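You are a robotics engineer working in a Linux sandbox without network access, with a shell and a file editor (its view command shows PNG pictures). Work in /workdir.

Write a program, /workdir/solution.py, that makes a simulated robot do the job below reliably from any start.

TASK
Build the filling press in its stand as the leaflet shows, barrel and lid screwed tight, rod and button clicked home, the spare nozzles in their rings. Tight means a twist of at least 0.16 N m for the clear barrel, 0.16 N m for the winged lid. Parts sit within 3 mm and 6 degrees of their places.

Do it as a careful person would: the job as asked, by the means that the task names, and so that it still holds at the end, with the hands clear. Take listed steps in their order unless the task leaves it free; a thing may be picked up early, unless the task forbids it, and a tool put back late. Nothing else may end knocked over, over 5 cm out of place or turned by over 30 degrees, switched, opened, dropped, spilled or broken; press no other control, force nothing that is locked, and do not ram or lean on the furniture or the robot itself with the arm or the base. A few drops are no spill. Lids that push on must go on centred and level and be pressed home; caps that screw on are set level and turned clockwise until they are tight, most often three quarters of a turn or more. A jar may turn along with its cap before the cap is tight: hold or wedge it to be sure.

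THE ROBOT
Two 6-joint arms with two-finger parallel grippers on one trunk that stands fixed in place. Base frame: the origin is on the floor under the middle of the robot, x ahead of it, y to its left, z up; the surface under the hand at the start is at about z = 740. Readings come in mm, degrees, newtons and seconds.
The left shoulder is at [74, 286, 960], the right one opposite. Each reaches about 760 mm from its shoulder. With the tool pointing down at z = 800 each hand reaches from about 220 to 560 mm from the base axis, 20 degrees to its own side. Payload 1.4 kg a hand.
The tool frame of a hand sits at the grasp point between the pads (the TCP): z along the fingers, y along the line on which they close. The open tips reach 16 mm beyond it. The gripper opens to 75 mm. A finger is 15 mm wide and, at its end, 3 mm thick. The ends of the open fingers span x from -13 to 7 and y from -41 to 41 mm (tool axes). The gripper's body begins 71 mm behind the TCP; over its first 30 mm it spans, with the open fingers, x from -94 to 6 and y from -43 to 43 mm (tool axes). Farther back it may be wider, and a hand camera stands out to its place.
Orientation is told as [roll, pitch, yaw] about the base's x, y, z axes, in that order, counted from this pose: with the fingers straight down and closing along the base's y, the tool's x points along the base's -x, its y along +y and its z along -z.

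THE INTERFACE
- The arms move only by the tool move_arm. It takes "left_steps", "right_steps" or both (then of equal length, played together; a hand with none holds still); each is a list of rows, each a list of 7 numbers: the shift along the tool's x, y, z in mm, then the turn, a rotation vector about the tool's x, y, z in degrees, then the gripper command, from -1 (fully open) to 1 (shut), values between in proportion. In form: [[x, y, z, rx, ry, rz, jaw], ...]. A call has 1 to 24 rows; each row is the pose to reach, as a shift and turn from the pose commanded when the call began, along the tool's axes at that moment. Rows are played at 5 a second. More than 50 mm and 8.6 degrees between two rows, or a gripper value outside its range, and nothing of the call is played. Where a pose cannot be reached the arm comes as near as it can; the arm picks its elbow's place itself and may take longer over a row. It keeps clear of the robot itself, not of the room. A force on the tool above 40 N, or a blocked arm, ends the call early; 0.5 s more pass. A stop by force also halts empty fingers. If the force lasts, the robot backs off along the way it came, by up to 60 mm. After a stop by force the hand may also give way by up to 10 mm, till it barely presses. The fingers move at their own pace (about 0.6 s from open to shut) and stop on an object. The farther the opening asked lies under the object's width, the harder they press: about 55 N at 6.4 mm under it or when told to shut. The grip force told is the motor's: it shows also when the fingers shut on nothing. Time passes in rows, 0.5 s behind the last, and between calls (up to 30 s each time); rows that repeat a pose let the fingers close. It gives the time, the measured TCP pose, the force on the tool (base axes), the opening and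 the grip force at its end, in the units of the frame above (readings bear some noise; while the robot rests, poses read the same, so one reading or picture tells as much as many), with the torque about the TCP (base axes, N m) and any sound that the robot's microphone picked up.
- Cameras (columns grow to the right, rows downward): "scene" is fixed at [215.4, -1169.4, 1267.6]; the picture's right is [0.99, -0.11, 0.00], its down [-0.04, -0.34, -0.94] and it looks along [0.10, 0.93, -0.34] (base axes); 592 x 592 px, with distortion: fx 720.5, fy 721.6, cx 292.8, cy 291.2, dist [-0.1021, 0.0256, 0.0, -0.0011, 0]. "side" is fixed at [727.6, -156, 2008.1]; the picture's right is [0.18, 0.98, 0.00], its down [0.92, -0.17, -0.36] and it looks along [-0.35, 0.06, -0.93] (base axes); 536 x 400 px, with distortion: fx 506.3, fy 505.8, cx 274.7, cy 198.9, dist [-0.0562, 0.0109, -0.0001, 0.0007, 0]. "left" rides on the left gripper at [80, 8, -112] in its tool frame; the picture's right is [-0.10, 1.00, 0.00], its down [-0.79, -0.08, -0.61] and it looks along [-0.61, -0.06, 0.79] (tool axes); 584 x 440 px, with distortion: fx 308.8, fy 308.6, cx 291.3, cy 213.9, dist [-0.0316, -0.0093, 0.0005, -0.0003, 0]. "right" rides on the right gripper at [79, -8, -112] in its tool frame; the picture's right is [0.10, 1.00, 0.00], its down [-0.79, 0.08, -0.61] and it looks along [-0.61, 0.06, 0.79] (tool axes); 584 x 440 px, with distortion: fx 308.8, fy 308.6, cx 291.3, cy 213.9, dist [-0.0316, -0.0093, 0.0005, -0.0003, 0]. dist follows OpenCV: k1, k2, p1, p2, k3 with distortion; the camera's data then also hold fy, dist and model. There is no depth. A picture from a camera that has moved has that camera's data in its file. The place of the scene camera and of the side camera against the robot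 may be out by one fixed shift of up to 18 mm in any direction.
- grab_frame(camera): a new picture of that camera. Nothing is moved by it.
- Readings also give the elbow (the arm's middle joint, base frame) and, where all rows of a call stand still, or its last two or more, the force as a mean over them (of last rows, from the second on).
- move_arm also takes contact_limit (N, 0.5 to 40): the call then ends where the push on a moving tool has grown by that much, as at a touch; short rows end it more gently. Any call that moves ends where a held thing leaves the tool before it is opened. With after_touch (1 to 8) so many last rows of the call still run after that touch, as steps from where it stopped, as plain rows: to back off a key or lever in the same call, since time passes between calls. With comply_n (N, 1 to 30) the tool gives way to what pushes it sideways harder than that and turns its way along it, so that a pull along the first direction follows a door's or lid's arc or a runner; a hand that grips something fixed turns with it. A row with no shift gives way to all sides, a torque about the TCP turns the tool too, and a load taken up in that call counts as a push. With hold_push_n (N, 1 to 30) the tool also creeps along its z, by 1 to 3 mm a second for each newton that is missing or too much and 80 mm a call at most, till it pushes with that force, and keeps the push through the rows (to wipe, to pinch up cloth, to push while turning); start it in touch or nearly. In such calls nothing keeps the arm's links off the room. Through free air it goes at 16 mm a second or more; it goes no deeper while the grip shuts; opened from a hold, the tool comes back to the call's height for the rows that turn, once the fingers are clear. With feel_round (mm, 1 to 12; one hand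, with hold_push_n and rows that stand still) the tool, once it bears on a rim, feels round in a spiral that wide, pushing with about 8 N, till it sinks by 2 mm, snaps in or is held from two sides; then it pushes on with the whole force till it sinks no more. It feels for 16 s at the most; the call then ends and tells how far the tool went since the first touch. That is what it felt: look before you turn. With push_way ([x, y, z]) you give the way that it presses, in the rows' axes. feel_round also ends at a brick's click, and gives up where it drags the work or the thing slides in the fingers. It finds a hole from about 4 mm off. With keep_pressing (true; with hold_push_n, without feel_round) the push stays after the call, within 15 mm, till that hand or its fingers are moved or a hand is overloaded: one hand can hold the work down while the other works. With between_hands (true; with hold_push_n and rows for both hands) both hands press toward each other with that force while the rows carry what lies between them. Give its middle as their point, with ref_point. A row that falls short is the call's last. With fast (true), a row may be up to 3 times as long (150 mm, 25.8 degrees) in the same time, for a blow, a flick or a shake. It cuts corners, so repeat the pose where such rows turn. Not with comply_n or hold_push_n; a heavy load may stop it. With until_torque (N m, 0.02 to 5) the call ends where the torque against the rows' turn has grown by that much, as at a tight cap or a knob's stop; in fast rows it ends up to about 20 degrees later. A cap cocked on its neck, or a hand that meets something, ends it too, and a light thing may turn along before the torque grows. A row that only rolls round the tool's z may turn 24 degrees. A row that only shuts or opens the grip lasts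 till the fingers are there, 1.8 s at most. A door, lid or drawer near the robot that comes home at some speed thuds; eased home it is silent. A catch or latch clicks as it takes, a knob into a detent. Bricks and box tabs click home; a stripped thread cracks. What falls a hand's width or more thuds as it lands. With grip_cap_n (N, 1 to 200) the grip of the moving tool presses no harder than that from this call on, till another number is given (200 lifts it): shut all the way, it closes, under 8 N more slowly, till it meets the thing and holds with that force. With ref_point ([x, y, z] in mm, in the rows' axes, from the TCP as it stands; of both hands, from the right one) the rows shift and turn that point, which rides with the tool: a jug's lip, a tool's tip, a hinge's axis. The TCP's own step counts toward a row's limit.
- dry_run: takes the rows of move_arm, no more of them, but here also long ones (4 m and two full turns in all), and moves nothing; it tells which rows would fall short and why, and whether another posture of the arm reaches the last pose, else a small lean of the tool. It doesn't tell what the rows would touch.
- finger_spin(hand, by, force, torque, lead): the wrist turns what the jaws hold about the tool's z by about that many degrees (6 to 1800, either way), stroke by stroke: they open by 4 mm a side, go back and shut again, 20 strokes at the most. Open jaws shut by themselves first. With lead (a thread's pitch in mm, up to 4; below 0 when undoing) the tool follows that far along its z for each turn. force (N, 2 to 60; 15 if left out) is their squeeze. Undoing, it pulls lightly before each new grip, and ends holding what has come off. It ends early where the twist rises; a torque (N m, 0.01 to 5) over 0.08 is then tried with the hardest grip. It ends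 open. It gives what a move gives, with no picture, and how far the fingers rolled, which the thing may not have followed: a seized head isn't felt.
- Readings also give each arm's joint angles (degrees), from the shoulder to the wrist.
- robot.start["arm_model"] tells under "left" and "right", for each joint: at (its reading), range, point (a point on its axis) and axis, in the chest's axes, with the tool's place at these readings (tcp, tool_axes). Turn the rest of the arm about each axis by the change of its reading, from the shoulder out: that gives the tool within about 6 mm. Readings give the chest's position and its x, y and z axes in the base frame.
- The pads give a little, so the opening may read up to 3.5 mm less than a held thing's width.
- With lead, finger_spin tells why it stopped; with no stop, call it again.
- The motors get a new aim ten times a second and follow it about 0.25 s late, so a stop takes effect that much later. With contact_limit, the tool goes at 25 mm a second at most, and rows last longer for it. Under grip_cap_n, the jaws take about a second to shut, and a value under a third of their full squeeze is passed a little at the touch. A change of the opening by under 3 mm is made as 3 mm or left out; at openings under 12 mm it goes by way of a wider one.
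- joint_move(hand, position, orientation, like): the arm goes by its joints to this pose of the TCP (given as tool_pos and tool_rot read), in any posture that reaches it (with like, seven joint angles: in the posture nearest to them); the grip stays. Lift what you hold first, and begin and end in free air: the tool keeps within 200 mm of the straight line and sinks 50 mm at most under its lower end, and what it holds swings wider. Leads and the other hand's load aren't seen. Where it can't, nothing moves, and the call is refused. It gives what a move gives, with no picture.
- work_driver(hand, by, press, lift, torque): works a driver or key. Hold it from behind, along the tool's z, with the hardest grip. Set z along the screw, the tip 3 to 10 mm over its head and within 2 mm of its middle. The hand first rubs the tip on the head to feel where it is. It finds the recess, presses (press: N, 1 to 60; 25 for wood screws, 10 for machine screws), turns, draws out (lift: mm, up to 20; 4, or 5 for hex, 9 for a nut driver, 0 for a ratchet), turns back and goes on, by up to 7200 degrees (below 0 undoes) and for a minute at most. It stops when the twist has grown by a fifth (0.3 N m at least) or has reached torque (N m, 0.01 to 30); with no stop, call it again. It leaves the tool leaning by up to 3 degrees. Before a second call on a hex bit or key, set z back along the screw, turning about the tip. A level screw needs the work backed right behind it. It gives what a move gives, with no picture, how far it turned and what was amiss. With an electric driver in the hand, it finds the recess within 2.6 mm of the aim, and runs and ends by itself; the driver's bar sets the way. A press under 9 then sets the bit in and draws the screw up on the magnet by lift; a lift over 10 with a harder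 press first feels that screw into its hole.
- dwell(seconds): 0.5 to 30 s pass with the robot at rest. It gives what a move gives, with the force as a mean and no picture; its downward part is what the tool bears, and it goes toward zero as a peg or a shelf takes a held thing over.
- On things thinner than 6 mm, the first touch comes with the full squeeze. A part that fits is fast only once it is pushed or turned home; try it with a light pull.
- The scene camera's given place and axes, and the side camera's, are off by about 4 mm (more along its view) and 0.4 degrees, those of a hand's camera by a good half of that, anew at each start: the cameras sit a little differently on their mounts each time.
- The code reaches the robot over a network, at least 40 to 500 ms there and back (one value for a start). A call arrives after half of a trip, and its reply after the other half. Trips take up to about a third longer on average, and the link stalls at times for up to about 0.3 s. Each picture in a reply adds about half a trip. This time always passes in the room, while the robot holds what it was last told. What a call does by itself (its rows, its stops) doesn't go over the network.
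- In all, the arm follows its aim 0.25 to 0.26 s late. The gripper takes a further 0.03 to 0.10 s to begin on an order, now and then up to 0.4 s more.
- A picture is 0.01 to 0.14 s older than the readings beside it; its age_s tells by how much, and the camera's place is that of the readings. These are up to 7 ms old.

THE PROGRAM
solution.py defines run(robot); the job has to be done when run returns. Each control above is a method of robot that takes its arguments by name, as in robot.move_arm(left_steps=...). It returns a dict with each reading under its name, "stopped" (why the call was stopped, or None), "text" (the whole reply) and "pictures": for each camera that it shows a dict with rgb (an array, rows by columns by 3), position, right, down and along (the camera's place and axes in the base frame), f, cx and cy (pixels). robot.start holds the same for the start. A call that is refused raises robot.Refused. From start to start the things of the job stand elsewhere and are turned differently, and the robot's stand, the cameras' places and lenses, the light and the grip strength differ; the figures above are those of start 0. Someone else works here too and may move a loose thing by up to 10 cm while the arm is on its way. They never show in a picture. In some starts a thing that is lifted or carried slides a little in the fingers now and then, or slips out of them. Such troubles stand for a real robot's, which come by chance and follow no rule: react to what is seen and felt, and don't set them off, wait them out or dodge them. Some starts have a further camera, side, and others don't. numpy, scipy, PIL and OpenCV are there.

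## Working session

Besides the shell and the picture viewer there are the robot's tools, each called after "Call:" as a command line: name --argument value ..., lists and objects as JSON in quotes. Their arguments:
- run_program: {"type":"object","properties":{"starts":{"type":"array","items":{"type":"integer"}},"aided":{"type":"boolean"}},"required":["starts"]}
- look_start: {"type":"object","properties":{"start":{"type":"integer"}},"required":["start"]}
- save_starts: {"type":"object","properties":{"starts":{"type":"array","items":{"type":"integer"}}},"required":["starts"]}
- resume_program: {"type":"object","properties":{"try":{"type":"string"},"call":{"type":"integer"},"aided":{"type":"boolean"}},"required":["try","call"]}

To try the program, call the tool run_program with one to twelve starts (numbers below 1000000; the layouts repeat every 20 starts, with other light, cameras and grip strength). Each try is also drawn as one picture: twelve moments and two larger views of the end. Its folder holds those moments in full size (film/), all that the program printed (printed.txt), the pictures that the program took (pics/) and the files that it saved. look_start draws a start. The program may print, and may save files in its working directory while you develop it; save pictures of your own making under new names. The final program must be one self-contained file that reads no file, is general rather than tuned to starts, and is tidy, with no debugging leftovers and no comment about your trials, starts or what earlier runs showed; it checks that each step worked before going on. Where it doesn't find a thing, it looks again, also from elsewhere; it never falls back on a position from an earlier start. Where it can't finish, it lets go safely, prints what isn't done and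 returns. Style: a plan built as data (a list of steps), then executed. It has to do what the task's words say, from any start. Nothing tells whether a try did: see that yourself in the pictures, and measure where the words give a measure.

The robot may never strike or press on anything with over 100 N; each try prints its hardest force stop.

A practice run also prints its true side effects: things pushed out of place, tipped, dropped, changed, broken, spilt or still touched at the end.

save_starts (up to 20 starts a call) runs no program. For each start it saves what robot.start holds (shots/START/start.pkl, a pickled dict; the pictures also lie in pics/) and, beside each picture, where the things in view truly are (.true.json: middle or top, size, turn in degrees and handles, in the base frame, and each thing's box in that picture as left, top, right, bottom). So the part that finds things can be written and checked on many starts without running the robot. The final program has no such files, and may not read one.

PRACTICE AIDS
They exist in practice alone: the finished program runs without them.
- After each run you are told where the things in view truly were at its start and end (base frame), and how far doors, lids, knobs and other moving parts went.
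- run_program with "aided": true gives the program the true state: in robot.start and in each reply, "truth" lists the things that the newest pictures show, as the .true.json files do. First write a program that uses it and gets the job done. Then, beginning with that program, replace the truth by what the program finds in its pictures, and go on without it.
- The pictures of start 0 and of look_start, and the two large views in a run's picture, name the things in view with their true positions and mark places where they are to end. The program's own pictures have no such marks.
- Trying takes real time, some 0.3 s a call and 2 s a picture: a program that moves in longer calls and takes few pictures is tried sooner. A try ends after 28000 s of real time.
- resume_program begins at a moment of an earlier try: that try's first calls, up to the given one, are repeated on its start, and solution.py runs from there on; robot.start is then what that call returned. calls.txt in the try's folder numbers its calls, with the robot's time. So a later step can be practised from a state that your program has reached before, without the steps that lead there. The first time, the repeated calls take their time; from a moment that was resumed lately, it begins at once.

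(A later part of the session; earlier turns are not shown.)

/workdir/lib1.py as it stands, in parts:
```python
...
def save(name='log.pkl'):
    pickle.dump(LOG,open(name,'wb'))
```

View /workdir/v/m175b.png

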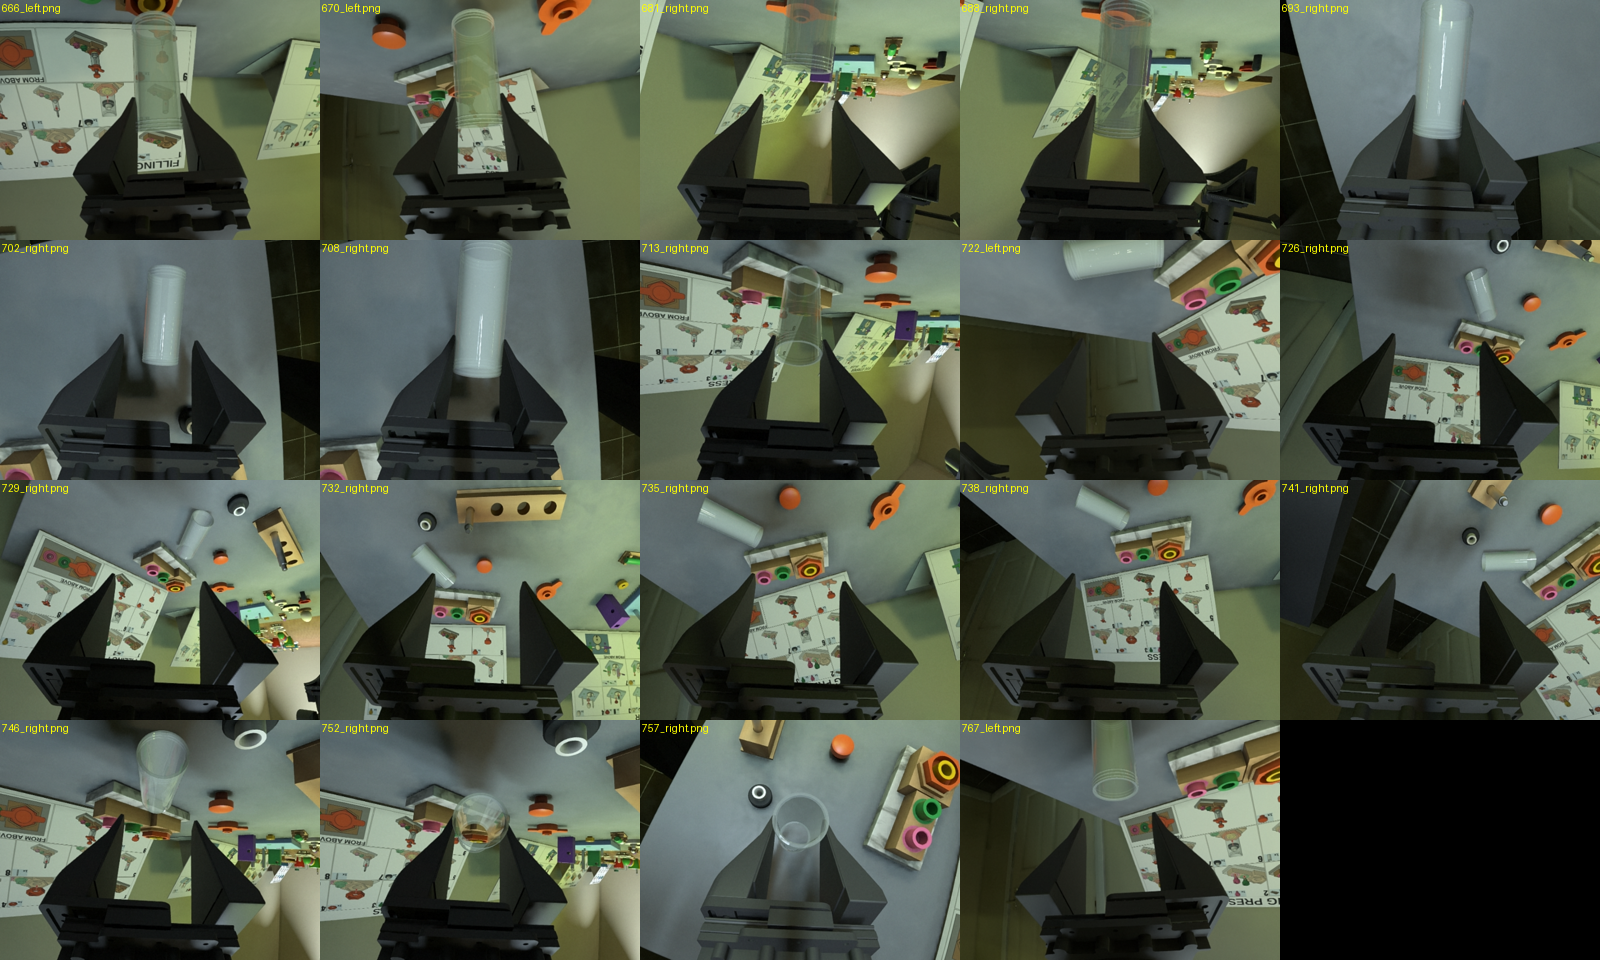

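View /workdir/v/ends.png

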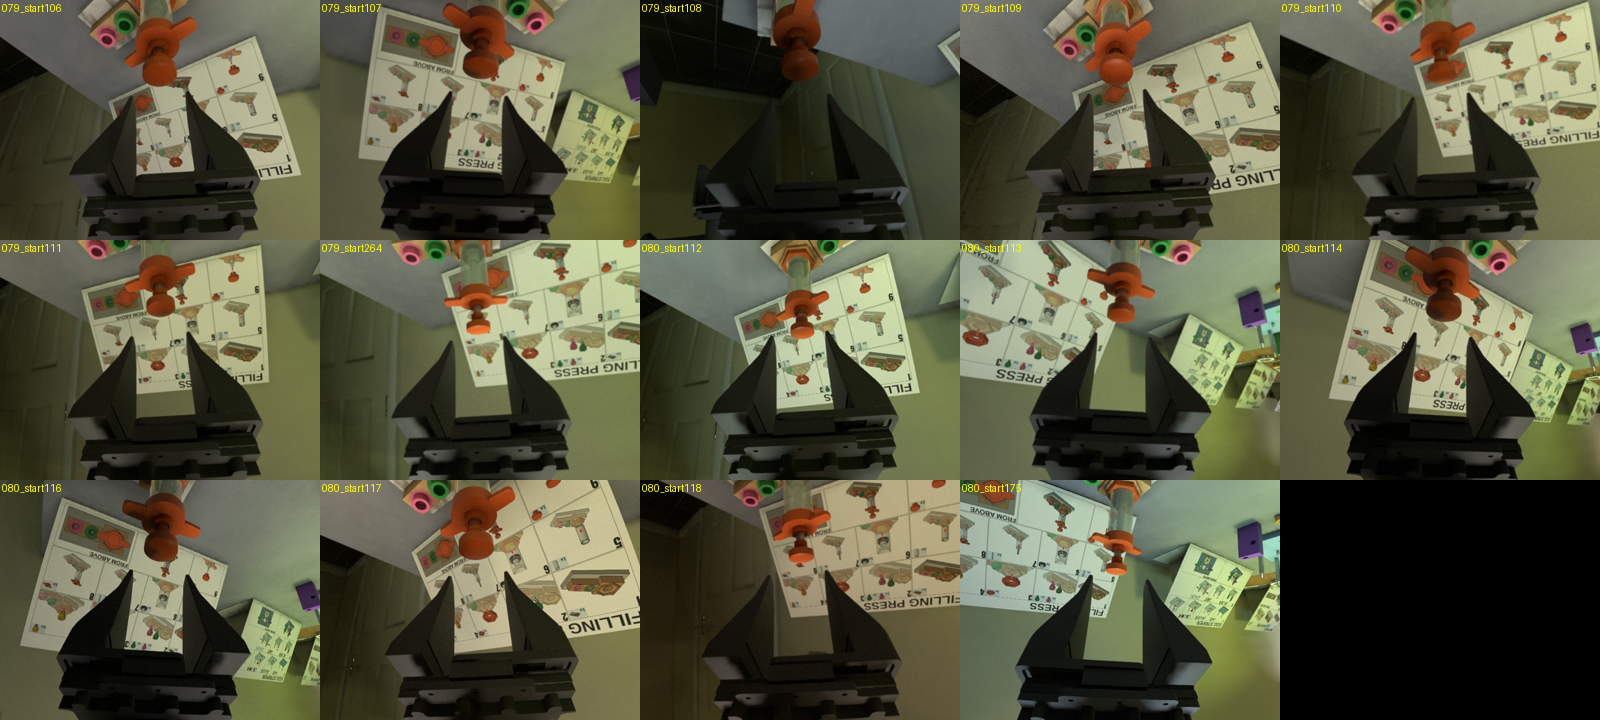

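```bash
cd /workdir && python3 - <<'E'
import glob, os
num=lambda f:int(os.path.basename(f).split('_')[0])
for d in sorted(glob.glob('runs/079_*')+glob.glob('runs/080_*')):
    ns=sorted({num(f) for f in glob.glob(d+'/pics/*.png')})
    runs=[];cur=[ns[0]]
    for a,b in zip(ns,ns[1:]):
        if b-a<=4: cur.append(b)
        else:
            runs.append(cur);cur=[b]
    runs.append(cur)
    print(d[5:], len(ns), [(r[0],r[-1],len(r)) for r in runs if len(r)>=3])
E
sed -n 1742,1752p solution.py
```

```text
079_start106 134 [(6, 46, 12), (51, 91, 12), (97, 115, 6), (125, 161, 12), (166, 202, 12)]
079_start107 112 [(6, 45, 12), (50, 89, 12), (803, 810, 3)]
079_start108 75 [(6, 46, 12), (51, 91, 12)]
079_start109 100 [(6, 47, 12), (52, 94, 12)]
079_start110 119 [(6, 46, 12), (51, 91, 12), (597, 613, 6), (801, 808, 3)]
079_start111 105 [(6, 23, 6), (28, 46, 6), (51, 68, 6), (73, 91, 6), (581, 588, 3), (784, 808, 8)]
079_start264 132 [(6, 47, 12), (53, 94, 12), (191, 205, 5), (224, 242, 6), (540, 547, 3), (577, 584, 3), (654, 661, 3), (694, 701, 3), (737, 744, 3), (967, 977, 4), (990, 997, 3)]
080_start112 88 [(6, 49, 12), (54, 96, 12), (664, 671, 3)]
080_start113 97 [(6, 45, 12), (50, 89, 12), (482, 490, 3), (522, 529, 3), (584, 591, 3), (775, 782, 3)]
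080_start114 83 [(6, 47, 12), (52, 93, 12)]
080_start116 100 [(6, 23, 6), (28, 46, 6), (51, 68, 6), (73, 91, 6)]
080_start117 93 [(6, 46, 12), (51, 91, 12), (215, 232, 6), (482, 489, 3), (522, 529, 3)]
080_start118 100 [(6, 47, 12), (52, 92, 12), (470, 477, 3), (519, 526, 3), (557, 565, 3), (600, 607, 3), (769, 776, 3)]
080_start175 161 [(6, 47, 12), (52, 94, 12), (495, 502, 3), (722, 741, 7), (990, 997, 3), (1041, 1048, 3), (1081, 1088, 3), (1302, 1309, 3)]
    def locate(self, thing, point):
        """Looks for a thing that is not where it was: first round that point, then over the whole table."""
        for chosen, least in ((best_views(point * [1, 1, 0] + Z * TABLE, self.overview, 6), 0.68), (self.overview, 0.52)):
            views = self.look_from([(v.side, self.calibration.tool(v.side, v.q)) for v in self.overview if v in chosen])
            if self.find(thing, views, EdgeMap(views), (-1, 0, 1), least):
                self.space.note_table()
                return
        raise Trouble(f"the {thing.name} is nowhere to be seen")

    # ------------------------------------------------------------ measuring from close by
```

```bash
cd /workdir && python3 - <<'E'
import glob, os
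from PIL import Image, ImageDraw
num=lambda f:int(os.path.basename(f).split('_')[0])
W,H=266,200
def sheet(items,out,cols=7):
    rows=[]
    for d,lo,hi,before,after,step in items:
        fs=sorted(glob.glob(d+'/pics/*.png'),key=num)
        pre=[f for f in fs if num(f)<lo][-before:]
        mid=[f for f in fs if lo<=num(f)<=hi][::step]
        post=[f for f in fs if num(f)>hi][:after]
        al=pre+mid+post
        for k in range(0,len(al),cols): rows.append((d,al[k:k+cols]))
    m=Image.new('RGB',(cols*W,len(rows)*H))
    for r,(d,fs) in enumerate(rows):
        for c,f in enumerate(fs):
            im=Image.open(f).convert('RGB').resize((W,H)); ImageDraw.Draw(im).text((2,2),d[-3:]+' '+os.path.basename(f)[:-4],fill=(255,255,0))
            m.paste(im,(c*W,r*H))
    m.save(out)
sheet([('runs/079_start106',97,202,2,2,3),('runs/079_start110',597,613,5,3,1),('runs/079_start111',784,808,4,2,1)],'v/epA.png')
sheet([('runs/079_start264',191,242,5,3,1),('runs/080_start117',215,232,5,3,1)],'v/epB.png')
E
```

```text
(no output)
```

View /workdir/v/epA.png

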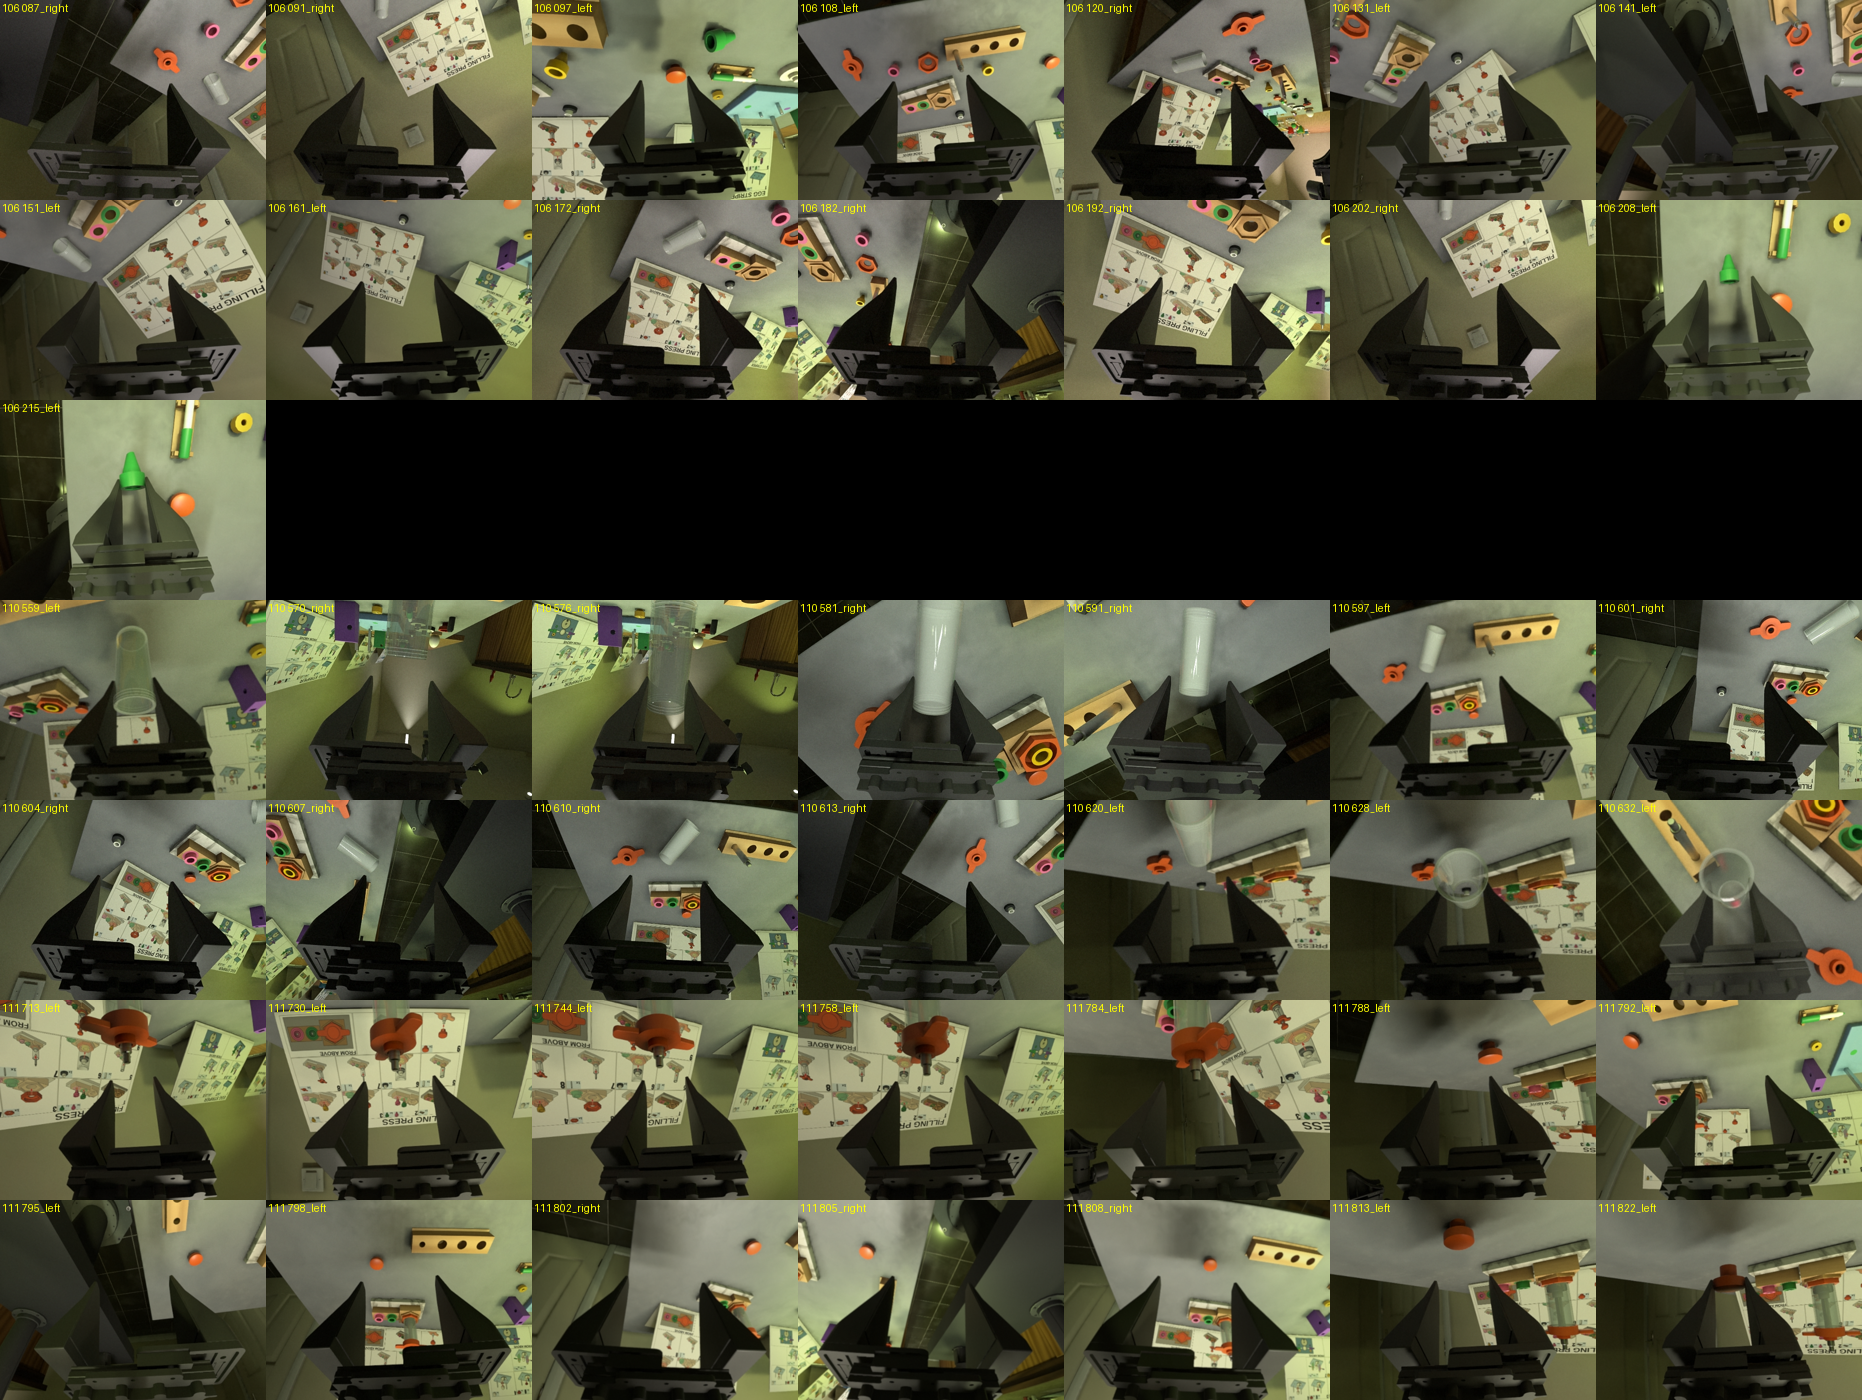

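View /workdir/v/epB.png

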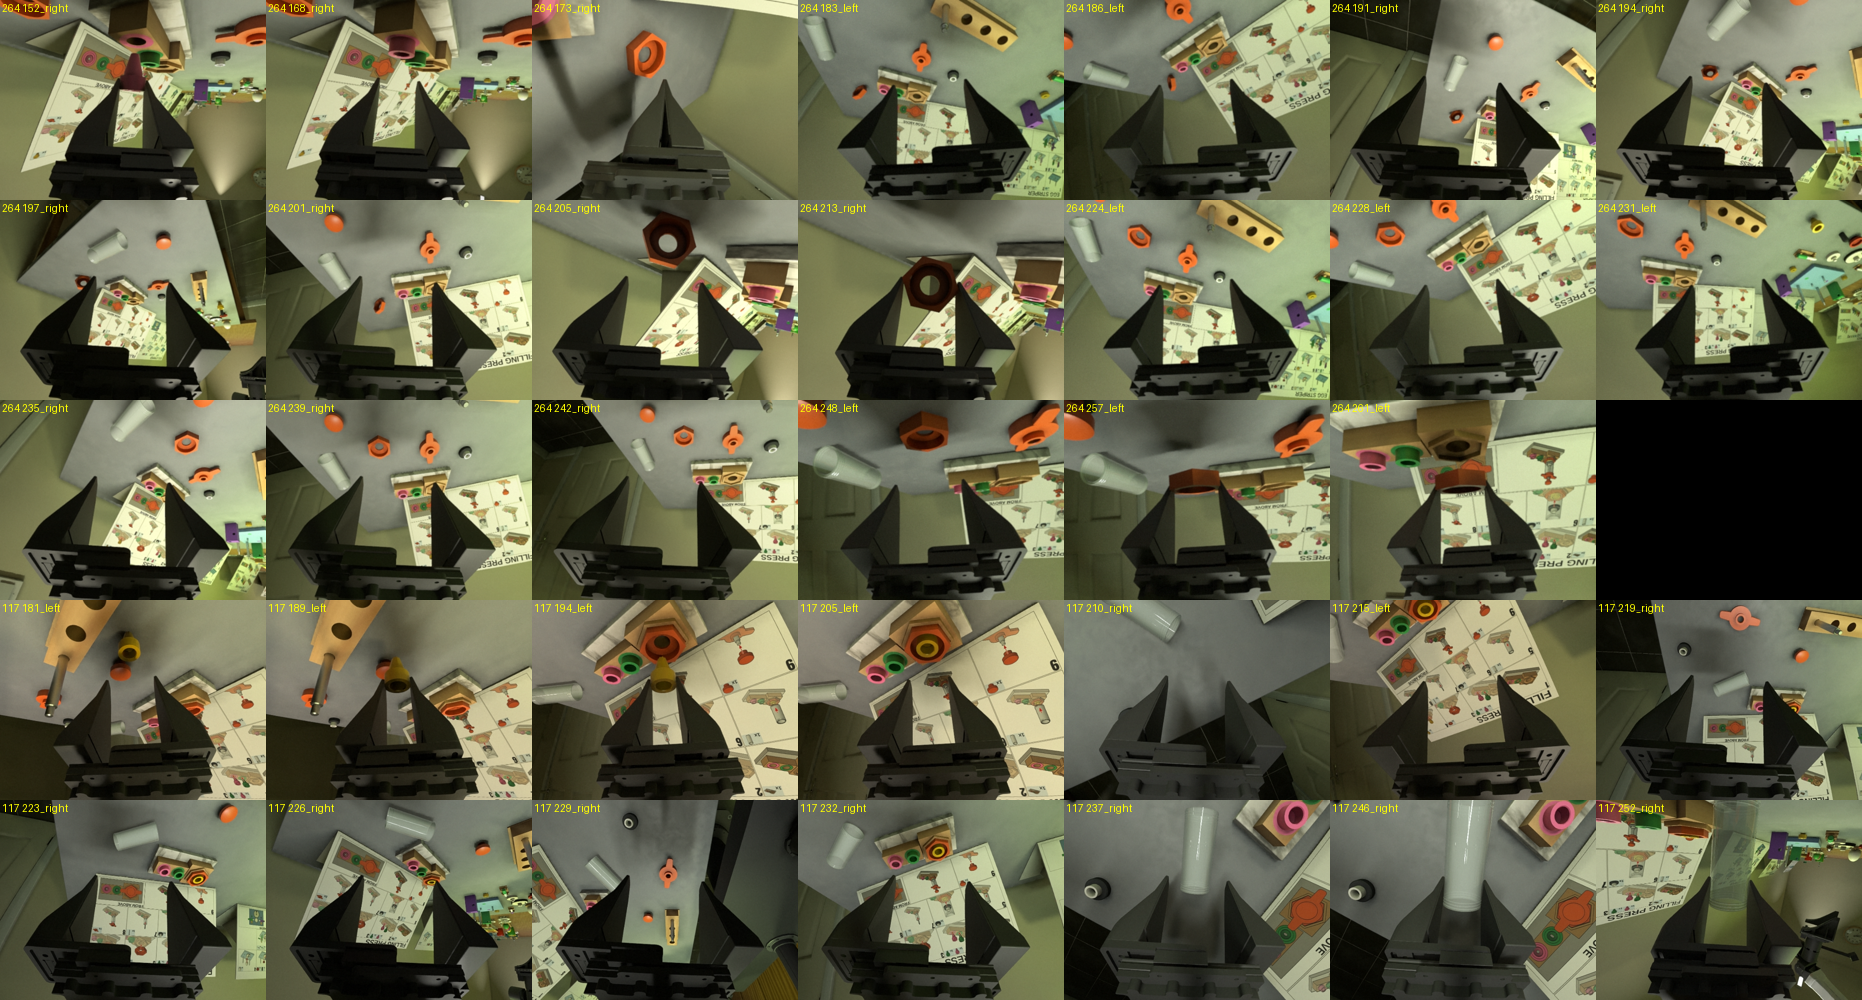

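Call:
run_program --starts '[119,120,121,222,123,125]'

```text
start 119: the program ran to its end; ended at 1511 s after 928 calls; force stops 0; side effects: none; picture: runs/081_start119/film.png
truly, at the start (base frame, mm): press stand middle [457.0, -29.0, 765.0], turned -95.0 degrees; nozzle ring middle [314.0, -94.0, 747.0], turned 59.0 degrees; pink nozzle middle [402.0, 99.0, 759.0], turned 136.0 degrees; yellow nozzle middle [430.0, 172.0, 759.0], turned -152.0 degrees; green nozzle middle [381.0, 244.0, 759.0], turned -154.0 degrees; piston middle [366.0, 32.0, 751.0], turned 170.0 degrees; clear barrel middle [415.0, -218.0, 760.0], turned 143.0 degrees; plunger rod middle [272.0, 49.0, 798.0], turned -90.0 degrees; winged lid middle [273.0, -243.0, 751.0], turned -19.0 degrees; thumb button middle [326.0, 255.0, 752.0], turned 93.0 degrees; drying block middle [272.0, 115.0, 756.0], turned -90.0 degrees; green felt pen middle [347.0, 414.0, 758.0], turned -90.0 degrees; pen rest middle [347.0, 409.0, 749.0], turned -90.0 degrees; thumb nut middle [422.0, 420.0, 747.0], turned -90.0 degrees; purple pen holder middle [490.0, 415.0, 782.0], turned -90.0 degrees; leaflet middle [690.0, -45.0, 873.0], turned -74.0 degrees
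truly, at the end (base frame, mm): press stand middle [456.0, -29.0, 765.0], turned -97.0 degrees; nozzle ring middle [461.0, 11.0, 791.0], turned 21.0 degrees; pink nozzle middle [449.0, -90.0, 779.0], turned 157.0 degrees; yellow nozzle middle [462.0, 12.0, 782.0], turned 156.0 degrees; green nozzle middle [454.0, -48.0, 779.0], turned 168.0 degrees; piston middle [461.0, 11.0, 812.0], turned 147.0 degrees; clear barrel middle [461.0, 11.0, 837.0], turned -142.0 degrees; plunger rod middle [461.0, 11.0, 867.0], turned -147.0 degrees; winged lid middle [461.0, 11.0, 888.0], turned 83.0 degrees; thumb button middle [461.0, 11.0, 924.0], turned -22.0 degrees; crank handle middle [247.0, 460.0, 756.0], turned -90.0 degrees; green felt pen middle [347.0, 414.0, 758.0], turned -90.0 degrees; rubber chuck middle [247.0, 525.0, 750.0], turned -90.0 degrees; pen rest middle [347.0, 409.0, 749.0], turned -90.0 degrees; small wheel middle [327.0, 525.0, 754.0], turned -90.0 degrees; thumb nut middle [422.0, 420.0, 747.0], turned -90.0 degrees
The filling press is built.

start 120: the program ran to its end; ended at 1139 s after 590 calls; force stops 0; side effects: none; picture: runs/081_start120/film.png
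truly, at the start (base frame, mm): press stand middle [446.0, -48.0, 765.0], turned 84.0 degrees; nozzle ring middle [353.0, -226.0, 747.0], turned -128.0 degrees; pink nozzle middle [250.0, 192.0, 759.0], turned -4.0 degrees; yellow nozzle middle [358.0, 189.0, 759.0], turned 24.0 degrees; green nozzle middle [426.0, 105.0, 759.0], turned -93.0 degrees; piston middle [510.0, -185.0, 751.0], turned -85.0 degrees; clear barrel middle [517.0, -280.0, 760.0], turned -174.0 degrees; plunger rod middle [227.0, -50.0, 798.0], turned -103.0 degrees; winged lid middle [230.0, -279.0, 751.0], turned 124.0 degrees; thumb button middle [329.0, -7.0, 752.0], turned 128.0 degrees; drying block middle [242.0, 14.0, 756.0], turned -103.0 degrees; green felt pen middle [347.0, 364.0, 758.0], turned -90.0 degrees; pen rest middle [347.0, 359.0, 749.0], turned -90.0 degrees; crank handle middle [247.0, 410.0, 756.0], turned -90.0 degrees; thumb nut middle [422.0, 370.0, 747.0], turned -90.0 degrees; purple pen holder middle [490.0, 365.0, 782.0], turned -90.0 degrees
truly, at the end (base frame, mm): press stand middle [446.0, -48.0, 765.0], turned 84.0 degrees; nozzle ring middle [442.0, -88.0, 791.0], turned -99.0 degrees; pink nozzle middle [452.0, 13.0, 779.0], turned 125.0 degrees; yellow nozzle middle [442.0, -89.0, 782.0], turned 5.0 degrees; green nozzle middle [447.0, -30.0, 779.0], turned -100.0 degrees; piston middle [441.0, -88.0, 812.0], turned -90.0 degrees; clear barrel middle [442.0, -88.0, 837.0], turned 67.0 degrees; plunger rod middle [441.0, -88.0, 867.0], turned -99.0 degrees; winged lid middle [442.0, -88.0, 888.0], turned -95.0 degrees; thumb button middle [441.0, -88.0, 924.0], turned 93.0 degrees; crank handle middle [247.0, 410.0, 756.0], turned -90.0 degrees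; rubber chuck middle [247.0, 475.0, 750.0], turned -90.0 degrees; small wheel middle [327.0, 475.0, 754.0], turned -90.0 degrees; green felt pen middle [347.0, 364.0, 758.0], turned -90.0 degrees; drive wheel middle [302.0, 570.0, 753.0], turned -90.0 degrees; pen rest middle [347.0, 359.0, 749.0], turned -90.0 degrees
The filling press is built.

start 121: the program ran to its end; ended at 1065 s after 656 calls; force stops 0; side effects: none; picture: runs/081_start121/film.png
truly, at the start (base frame, mm): press stand middle [489.0, 44.0, 765.0], turned 75.0 degrees; nozzle ring middle [265.0, -79.0, 747.0], turned -45.0 degrees; pink nozzle middle [379.0, 206.0, 759.0], turned 13.0 degrees; yellow nozzle middle [351.0, -82.0, 759.0], turned 92.0 degrees; green nozzle middle [368.0, 17.0, 759.0], turned -1.0 degrees; piston middle [378.0, 103.0, 751.0], turned -94.0 degrees; clear barrel middle [504.0, -146.0, 760.0], turned -110.0 degrees; plunger rod middle [242.0, 30.0, 798.0], turned -88.0 degrees; winged lid middle [364.0, -193.0, 751.0], turned -114.0 degrees; thumb button middle [524.0, 228.0, 752.0], turned 157.0 degrees; drying block middle [240.0, 96.0, 756.0], turned -88.0 degrees; green felt pen middle [347.0, 414.0, 758.0], turned -90.0 degrees; pen rest middle [347.0, 409.0, 749.0], turned -90.0 degrees; thumb nut middle [422.0, 420.0, 747.0], turned -90.0 degrees; purple pen holder middle [490.0, 415.0, 782.0], turned -90.0 degrees; crank handle middle [247.0, 460.0, 756.0], turned -90.0 degrees
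truly, at the end (base frame, mm): press stand middle [490.0, 44.0, 765.0], turned 74.0 degrees; nozzle ring middle [479.0, 5.0, 791.0], turned -109.0 degrees; pink nozzle middle [506.0, 103.0, 779.0], turned 83.0 degrees; yellow nozzle middle [479.0, 5.0, 782.0], turned 87.0 degrees; green nozzle middle [494.0, 63.0, 779.0], turned 14.0 degrees; piston middle [479.0, 6.0, 812.0], turned -109.0 degrees; clear barrel middle [479.0, 5.0, 837.0], turned -17.0 degrees; plunger rod middle [479.0, 6.0, 867.0], turned -33.0 degrees; winged lid middle [479.0, 5.0, 888.0], turned -106.0 degrees; thumb button middle [479.0, 6.0, 924.0], turned 127.0 degrees; crank handle middle [247.0, 460.0, 756.0], turned -90.0 degrees; green felt pen middle [347.0, 414.0, 758.0], turned -90.0 degrees; rubber chuck middle [247.0, 525.0, 750.0], turned -90.0 degrees; small wheel middle [327.0, 525.0, 754.0], turned -90.0 degrees; pen rest middle [347.0, 409.0, 749.0], turned -90.0 degrees; thumb nut middle [422.0, 420.0, 747.0], turned -90.0 degrees
The filling press is built.

start 222: the program ran to its end; ended at 1057 s after 691 calls; force stops 0; side effects: none; picture: runs/081_start222/film.png
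truly, at the start (base frame, mm): press stand middle [477.0, -115.0, 765.0], turned -90.0 degrees; nozzle ring middle [382.0, -239.0, 747.0], turned 82.0 degrees; pink nozzle middle [347.0, 40.0, 759.0], turned 14.0 degrees; yellow nozzle middle [215.0, 86.0, 750.0], turned 124.0 degrees; green nozzle middle [347.0, 175.0, 759.0], turned -47.0 degrees; piston middle [437.0, 70.0, 751.0], turned -75.0 degrees; clear barrel middle [357.0, -118.0, 760.0], turned 148.0 degrees; plunger rod middle [279.0, -31.0, 798.0], turned -84.0 degrees; winged lid middle [233.0, -320.0, 751.0], turned -61.0 degrees; thumb button middle [577.0, -86.0, 752.0], turned -132.0 degrees; drying block middle [273.0, 35.0, 756.0], turned -84.0 degrees; green felt pen middle [347.0, 314.0, 758.0], turned -90.0 degrees; pen rest middle [347.0, 309.0, 749.0], turned -90.0 degrees; crank handle middle [247.0, 360.0, 756.0], turned -90.0 degrees; thumb nut middle [422.0, 320.0, 747.0], turned -90.0 degrees; purple pen holder middle [490.0, 315.0, 782.0], turned -90.0 degrees
truly, at the end (base frame, mm): press stand middle [477.0, -115.0, 765.0], turned -90.0 degrees; nozzle ring middle [477.0, -75.0, 791.0], turned 147.0 degrees; pink nozzle middle [476.0, -175.0, 779.0], turned 28.0 degrees; yellow nozzle middle [476.0, -75.0, 782.0], turned -20.0 degrees; green nozzle middle [477.0, -135.0, 779.0], turned -77.0 degrees; piston middle [477.0, -75.0, 812.0], turned -86.0 degrees; clear barrel middle [477.0, -75.0, 837.0], turned 26.0 degrees; plunger rod middle [477.0, -75.0, 867.0], turned -138.0 degrees; winged lid middle [477.0, -75.0, 888.0], turned 89.0 degrees; thumb button middle [477.0, -75.0, 924.0], turned -176.0 degrees; rubber chuck middle [247.0, 425.0, 750.0], turned -90.0 degrees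; small wheel middle [327.0, 425.0, 754.0], turned -90.0 degrees; crank handle middle [247.0, 360.0, 756.0], turned -90.0 degrees; drive wheel middle [302.0, 520.0, 753.0], turned -90.0 degrees; white boiled egg middle [252.0, 605.0, 773.0], turned -90.0 degrees; green felt pen middle [347.0, 314.0, 758.0], turned -90.0 degrees
The filling press is built.

start 123: the program ran to its end; ended at 1994 s after 1052 calls; force stops 0; side effects: none; picture: runs/081_start123/film.png
truly, at the start (base frame, mm): press stand middle [516.0, 73.0, 765.0], turned -107.0 degrees; nozzle ring middle [451.0, -144.0, 747.0], turned -158.0 degrees; pink nozzle middle [272.0, -19.0, 759.0], turned -70.0 degrees; yellow nozzle middle [347.0, 10.0, 759.0], turned -174.0 degrees; green nozzle middle [298.0, -84.0, 759.0], turned -71.0 degrees; piston middle [479.0, -266.0, 751.0], turned -138.0 degrees; clear barrel middle [618.0, -199.0, 760.0], turned -172.0 degrees; plunger rod middle [337.0, 81.0, 798.0], turned -77.0 degrees; winged lid middle [312.0, -178.0, 751.0], turned 71.0 degrees; thumb button middle [455.0, 234.0, 752.0], turned -120.0 degrees; drying block middle [323.0, 145.0, 756.0], turned -77.0 degrees; green felt pen middle [397.0, 414.0, 758.0], turned -90.0 degrees; pen rest middle [397.0, 409.0, 749.0], turned -90.0 degrees; crank handle middle [297.0, 460.0, 756.0], turned -90.0 degrees; thumb nut middle [472.0, 420.0, 747.0], turned -90.0 degrees; purple pen holder middle [540.0, 415.0, 782.0], turned -90.0 degrees
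truly, at the end (base frame, mm): press stand middle [514.0, 75.0, 765.0], turned -110.0 degrees; nozzle ring middle [528.0, 113.0, 791.0], turned -172.0 degrees; pink nozzle middle [495.0, 18.0, 779.0], turned -105.0 degrees; yellow nozzle middle [528.0, 114.0, 782.0], turned -158.0 degrees; green nozzle middle [508.0, 57.0, 779.0], turned -43.0 degrees; piston middle [527.0, 113.0, 812.0], turned -92.0 degrees; clear barrel middle [528.0, 113.0, 837.0], turned 20.0 degrees; plunger rod middle [527.0, 113.0, 867.0], turned -50.0 degrees; winged lid middle [528.0, 113.0, 888.0], turned 73.0 degrees; thumb button middle [527.0, 113.0, 924.0], turned -140.0 degrees; crank handle middle [297.0, 460.0, 756.0], turned -90.0 degrees; rubber chuck middle [297.0, 525.0, 750.0], turned -90.0 degrees; green felt pen middle [397.0, 414.0, 758.0], turned -90.0 degrees; small wheel middle [377.0, 525.0, 754.0], turned -90.0 degrees; pen rest middle [397.0, 409.0, 749.0], turned -90.0 degrees; thumb nut middle [472.0, 420.0, 747.0], turned -90.0 degrees
The filling press is built.

start 125: the program ran to its end; ended at 1265 s after 782 calls; force stops 0; side effects: none; picture: runs/081_start125/film.png
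truly, at the start (base frame, mm): press stand middle [577.0, -15.0, 765.0], turned -90.0 degrees; nozzle ring middle [472.0, 74.0, 747.0], turned 149.0 degrees; pink nozzle middle [608.0, 182.0, 759.0], turned 43.0 degrees; yellow nozzle middle [517.0, 266.0, 759.0], turned 42.0 degrees; green nozzle middle [313.0, 134.0, 759.0], turned 20.0 degrees; piston middle [502.0, -185.0, 751.0], turned 2.0 degrees; clear barrel middle [363.0, 3.0, 760.0], turned -10.0 degrees; plunger rod middle [393.0, 89.0, 798.0], turned -82.0 degrees; winged lid middle [385.0, -105.0, 751.0], turned -174.0 degrees; thumb button middle [673.0, -97.0, 752.0], turned -4.0 degrees; crank handle middle [347.0, 460.0, 756.0], turned -90.0 degrees; rubber chuck middle [347.0, 525.0, 750.0], turned -90.0 degrees; drying block middle [383.0, 154.0, 756.0], turned -82.0 degrees; small wheel middle [427.0, 525.0, 754.0], turned -90.0 degrees; green felt pen middle [447.0, 414.0, 758.0], turned -90.0 degrees; pen rest middle [447.0, 409.0, 749.0], turned -90.0 degrees
truly, at the end (base frame, mm): press stand middle [576.0, -15.0, 765.0], turned -91.0 degrees; nozzle ring middle [577.0, 25.0, 791.0], turned 147.0 degrees; pink nozzle middle [576.0, -77.0, 779.0], turned -31.0 degrees; yellow nozzle middle [577.0, 25.0, 782.0], turned -53.0 degrees; green nozzle middle [576.0, -34.0, 779.0], turned -23.0 degrees; piston middle [576.0, 25.0, 812.0], turned 13.0 degrees; clear barrel middle [577.0, 25.0, 837.0], turned -143.0 degrees; plunger rod middle [576.0, 25.0, 867.0], turned -81.0 degrees; winged lid middle [577.0, 25.0, 888.0], turned 88.0 degrees; thumb button middle [576.0, 25.0, 924.0], turned -5.0 degrees; crank handle middle [347.0, 460.0, 756.0], turned -90.0 degrees; rubber chuck middle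 [347.0, 525.0, 750.0], turned -90.0 degrees; green felt pen middle [447.0, 414.0, 758.0], turned -90.0 degrees; small wheel middle [427.0, 525.0, 754.0], turned -90.0 degrees; pen rest middle [447.0, 409.0, 749.0], turned -90.0 degrees; drive wheel middle [402.0, 620.0, 753.0], turned -90.0 degrees
The filling press is built.
```

```bash
cd /workdir && cmp solution.py bak/final_079.py && echo unchanged && python3 - <<'E'
import glob, os
from PIL import Image, ImageDraw
num=lambda f:int(os.path.basename(f).split('_')[0])
W,H=266,200; cols=7
rows=[]
ds=sorted(glob.glob('runs/081_*'))
for d in ds:
    fs=sorted(glob.glob(d+'/pics/*.png'),key=num)
    ns=sorted({num(f) for f in fs})
    runs=[];cur=[ns[0]]
    for a,b in zip(ns,ns[1:]):
        if b-a<=5: cur.append(b)
        else:
            runs.append(cur);cur=[b]
    runs.append(cur)
    ep=[(r[0],r[-1],len(r)) for r in runs if len(r)>=5]
    print(d[5:], open(d+'/printed.txt').read().strip(), ep)
    for lo,hi,n in ep[1:]:
        al=[f for f in fs if num(f)<lo][-3:]+[f for f in fs if lo<=num(f)<=hi][:8]+[f for f in fs if num(f)>hi][:3]
        for k in range(0,len(al),cols): rows.append([(d,f) for f in al[k:k+cols]])
rows.append([(d,sorted(glob.glob(d+'/pics/*.png'),key=num)[-1]) for d in ds])
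m=Image.new('RGB',(cols*W,len(rows)*H))
for r,fs in enumerate(rows):
    for c,(d,f) in enumerate(fs):
        im=Image.open(f).convert('RGB').resize((W,H)); ImageDraw.Draw(im).text((2,2),d[-3:]+' '+os.path.basename(f)[:-4],fill=(255,255,0))
        m.paste(im,(c*W,r*H))
m.save('v/epC.png'); print(m.size)
E
```

```text
unchanged
081_start119 The filling press is built. [(6, 91, 24), (214, 238, 8)]
081_start120 The filling press is built. [(6, 96, 24)]
081_start121 The filling press is built. [(6, 91, 24)]
081_start123 The filling press is built. [(6, 96, 24), (257, 283, 8), (303, 325, 7)]
081_start125 The filling press is built. [(6, 96, 25), (215, 240, 8)]
081_start222 The filling press is built. [(6, 94, 25), (206, 226, 6)]
(1862, 2200)
```

View /workdir/v/epC.png

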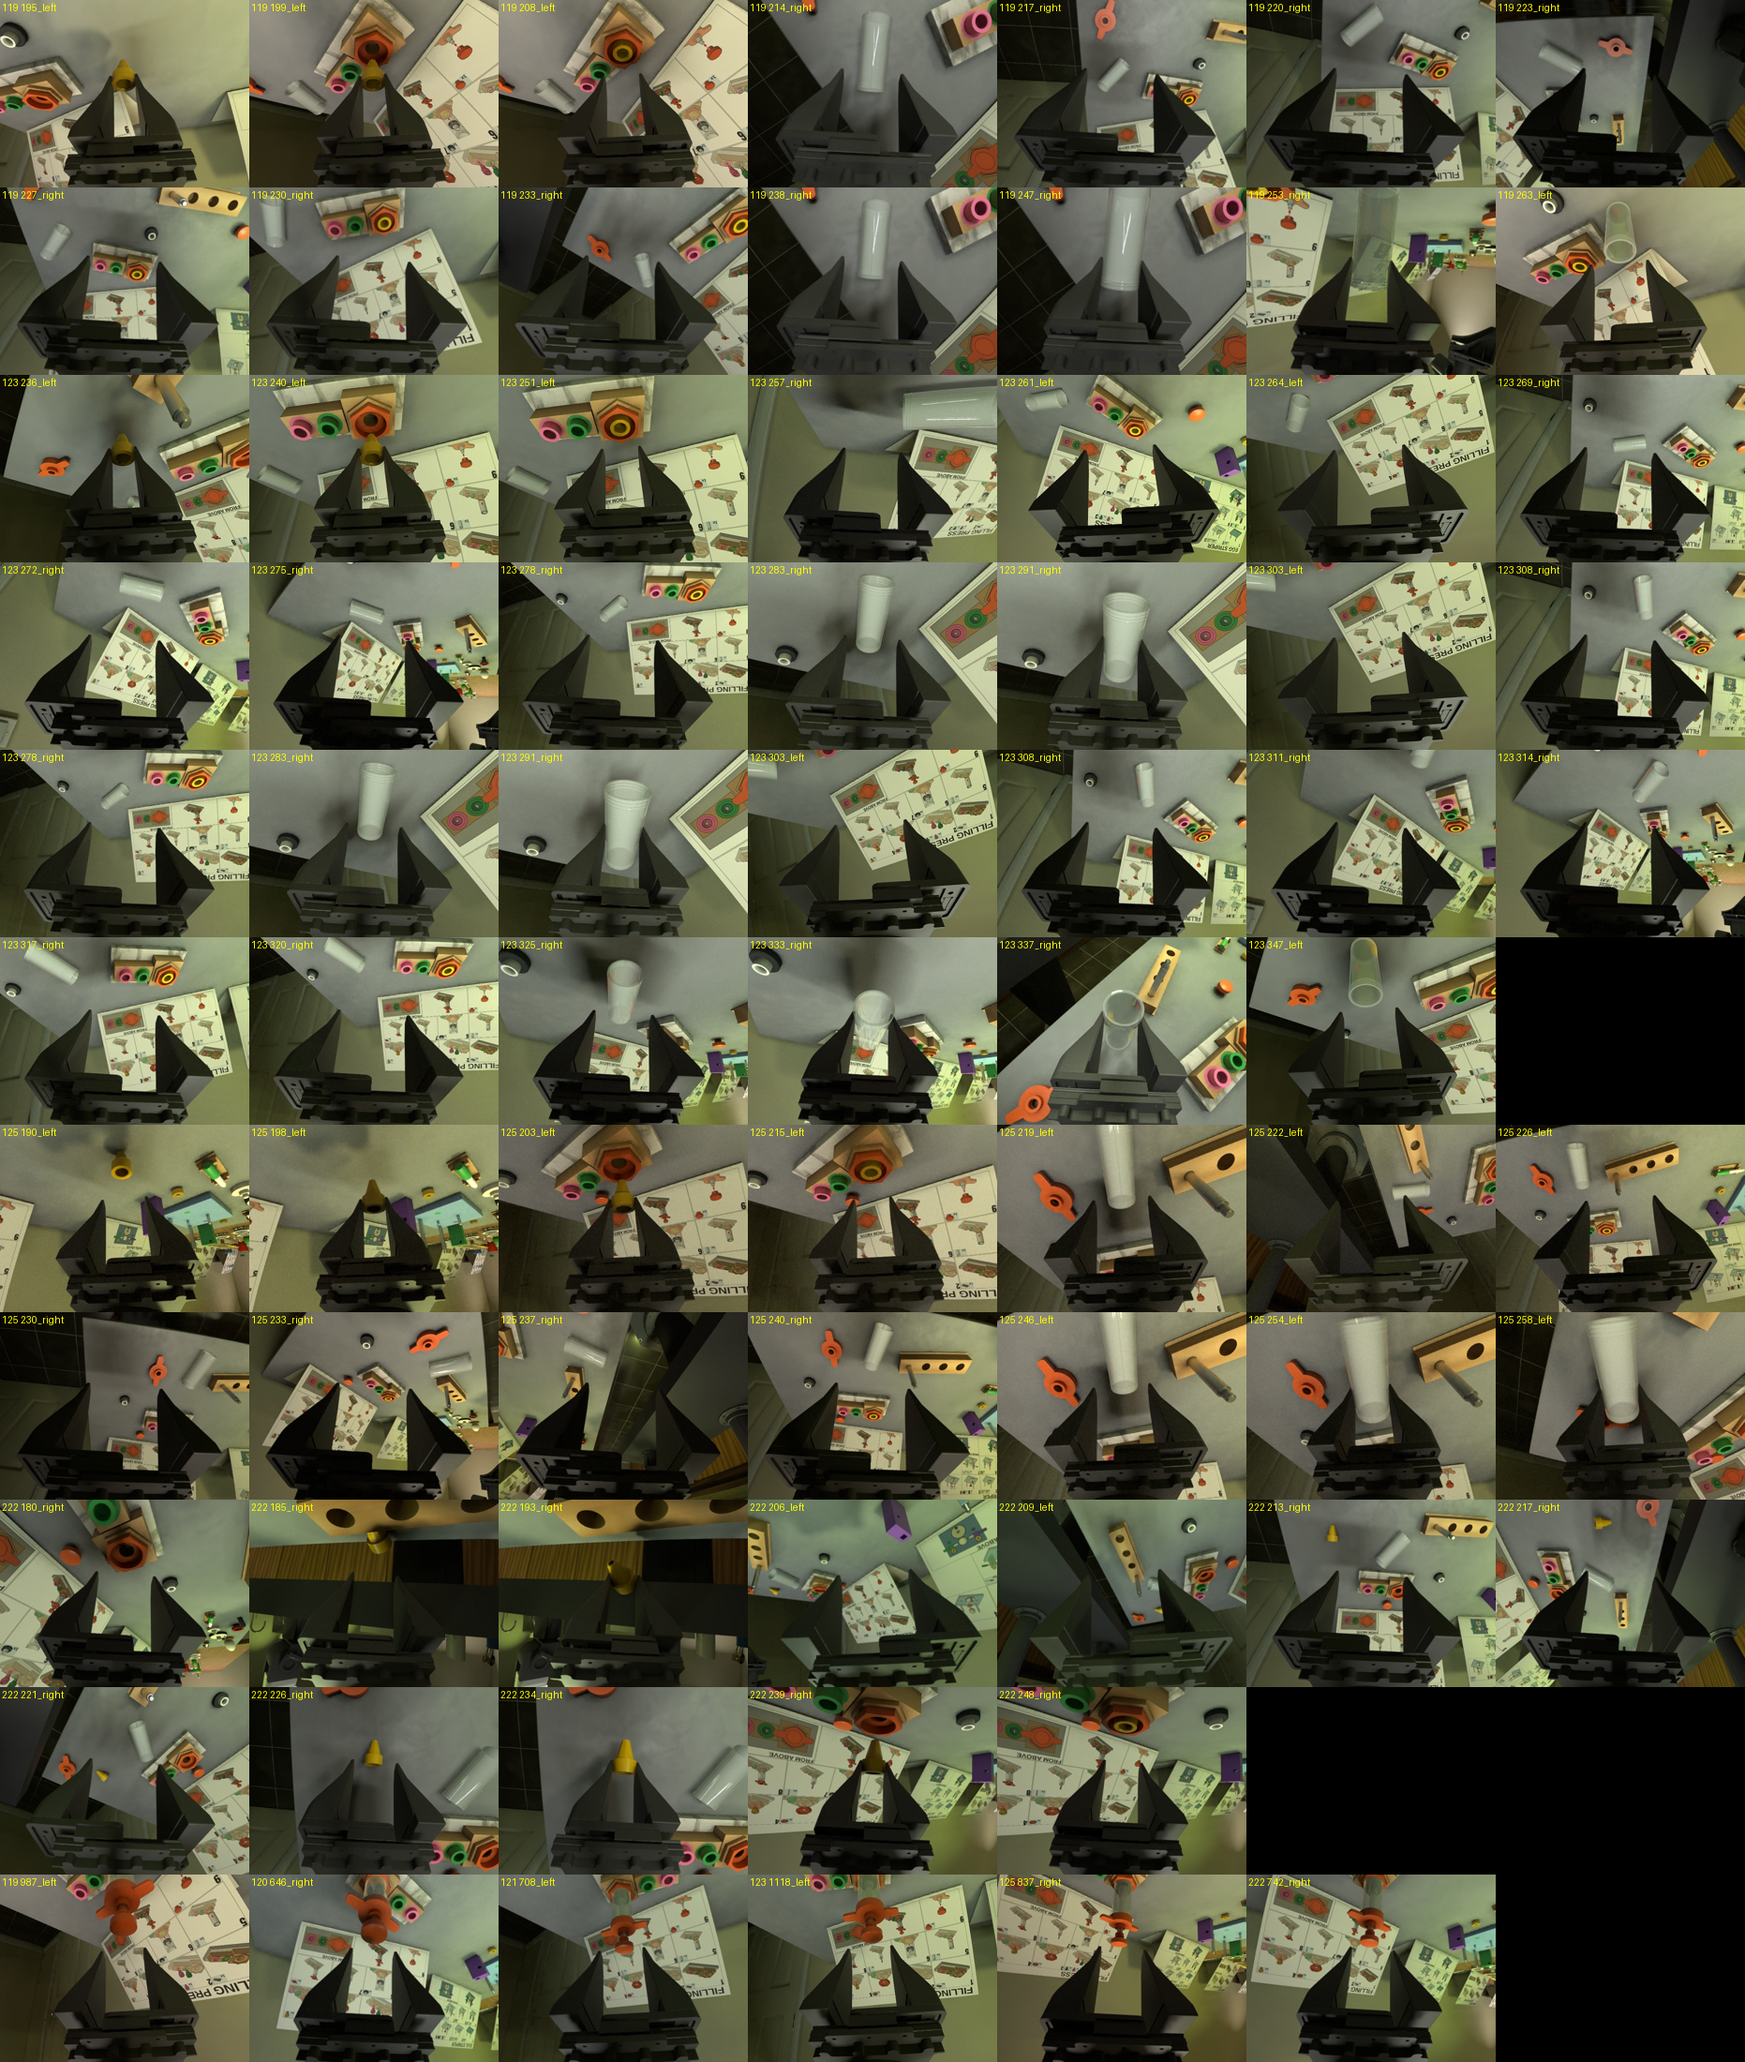

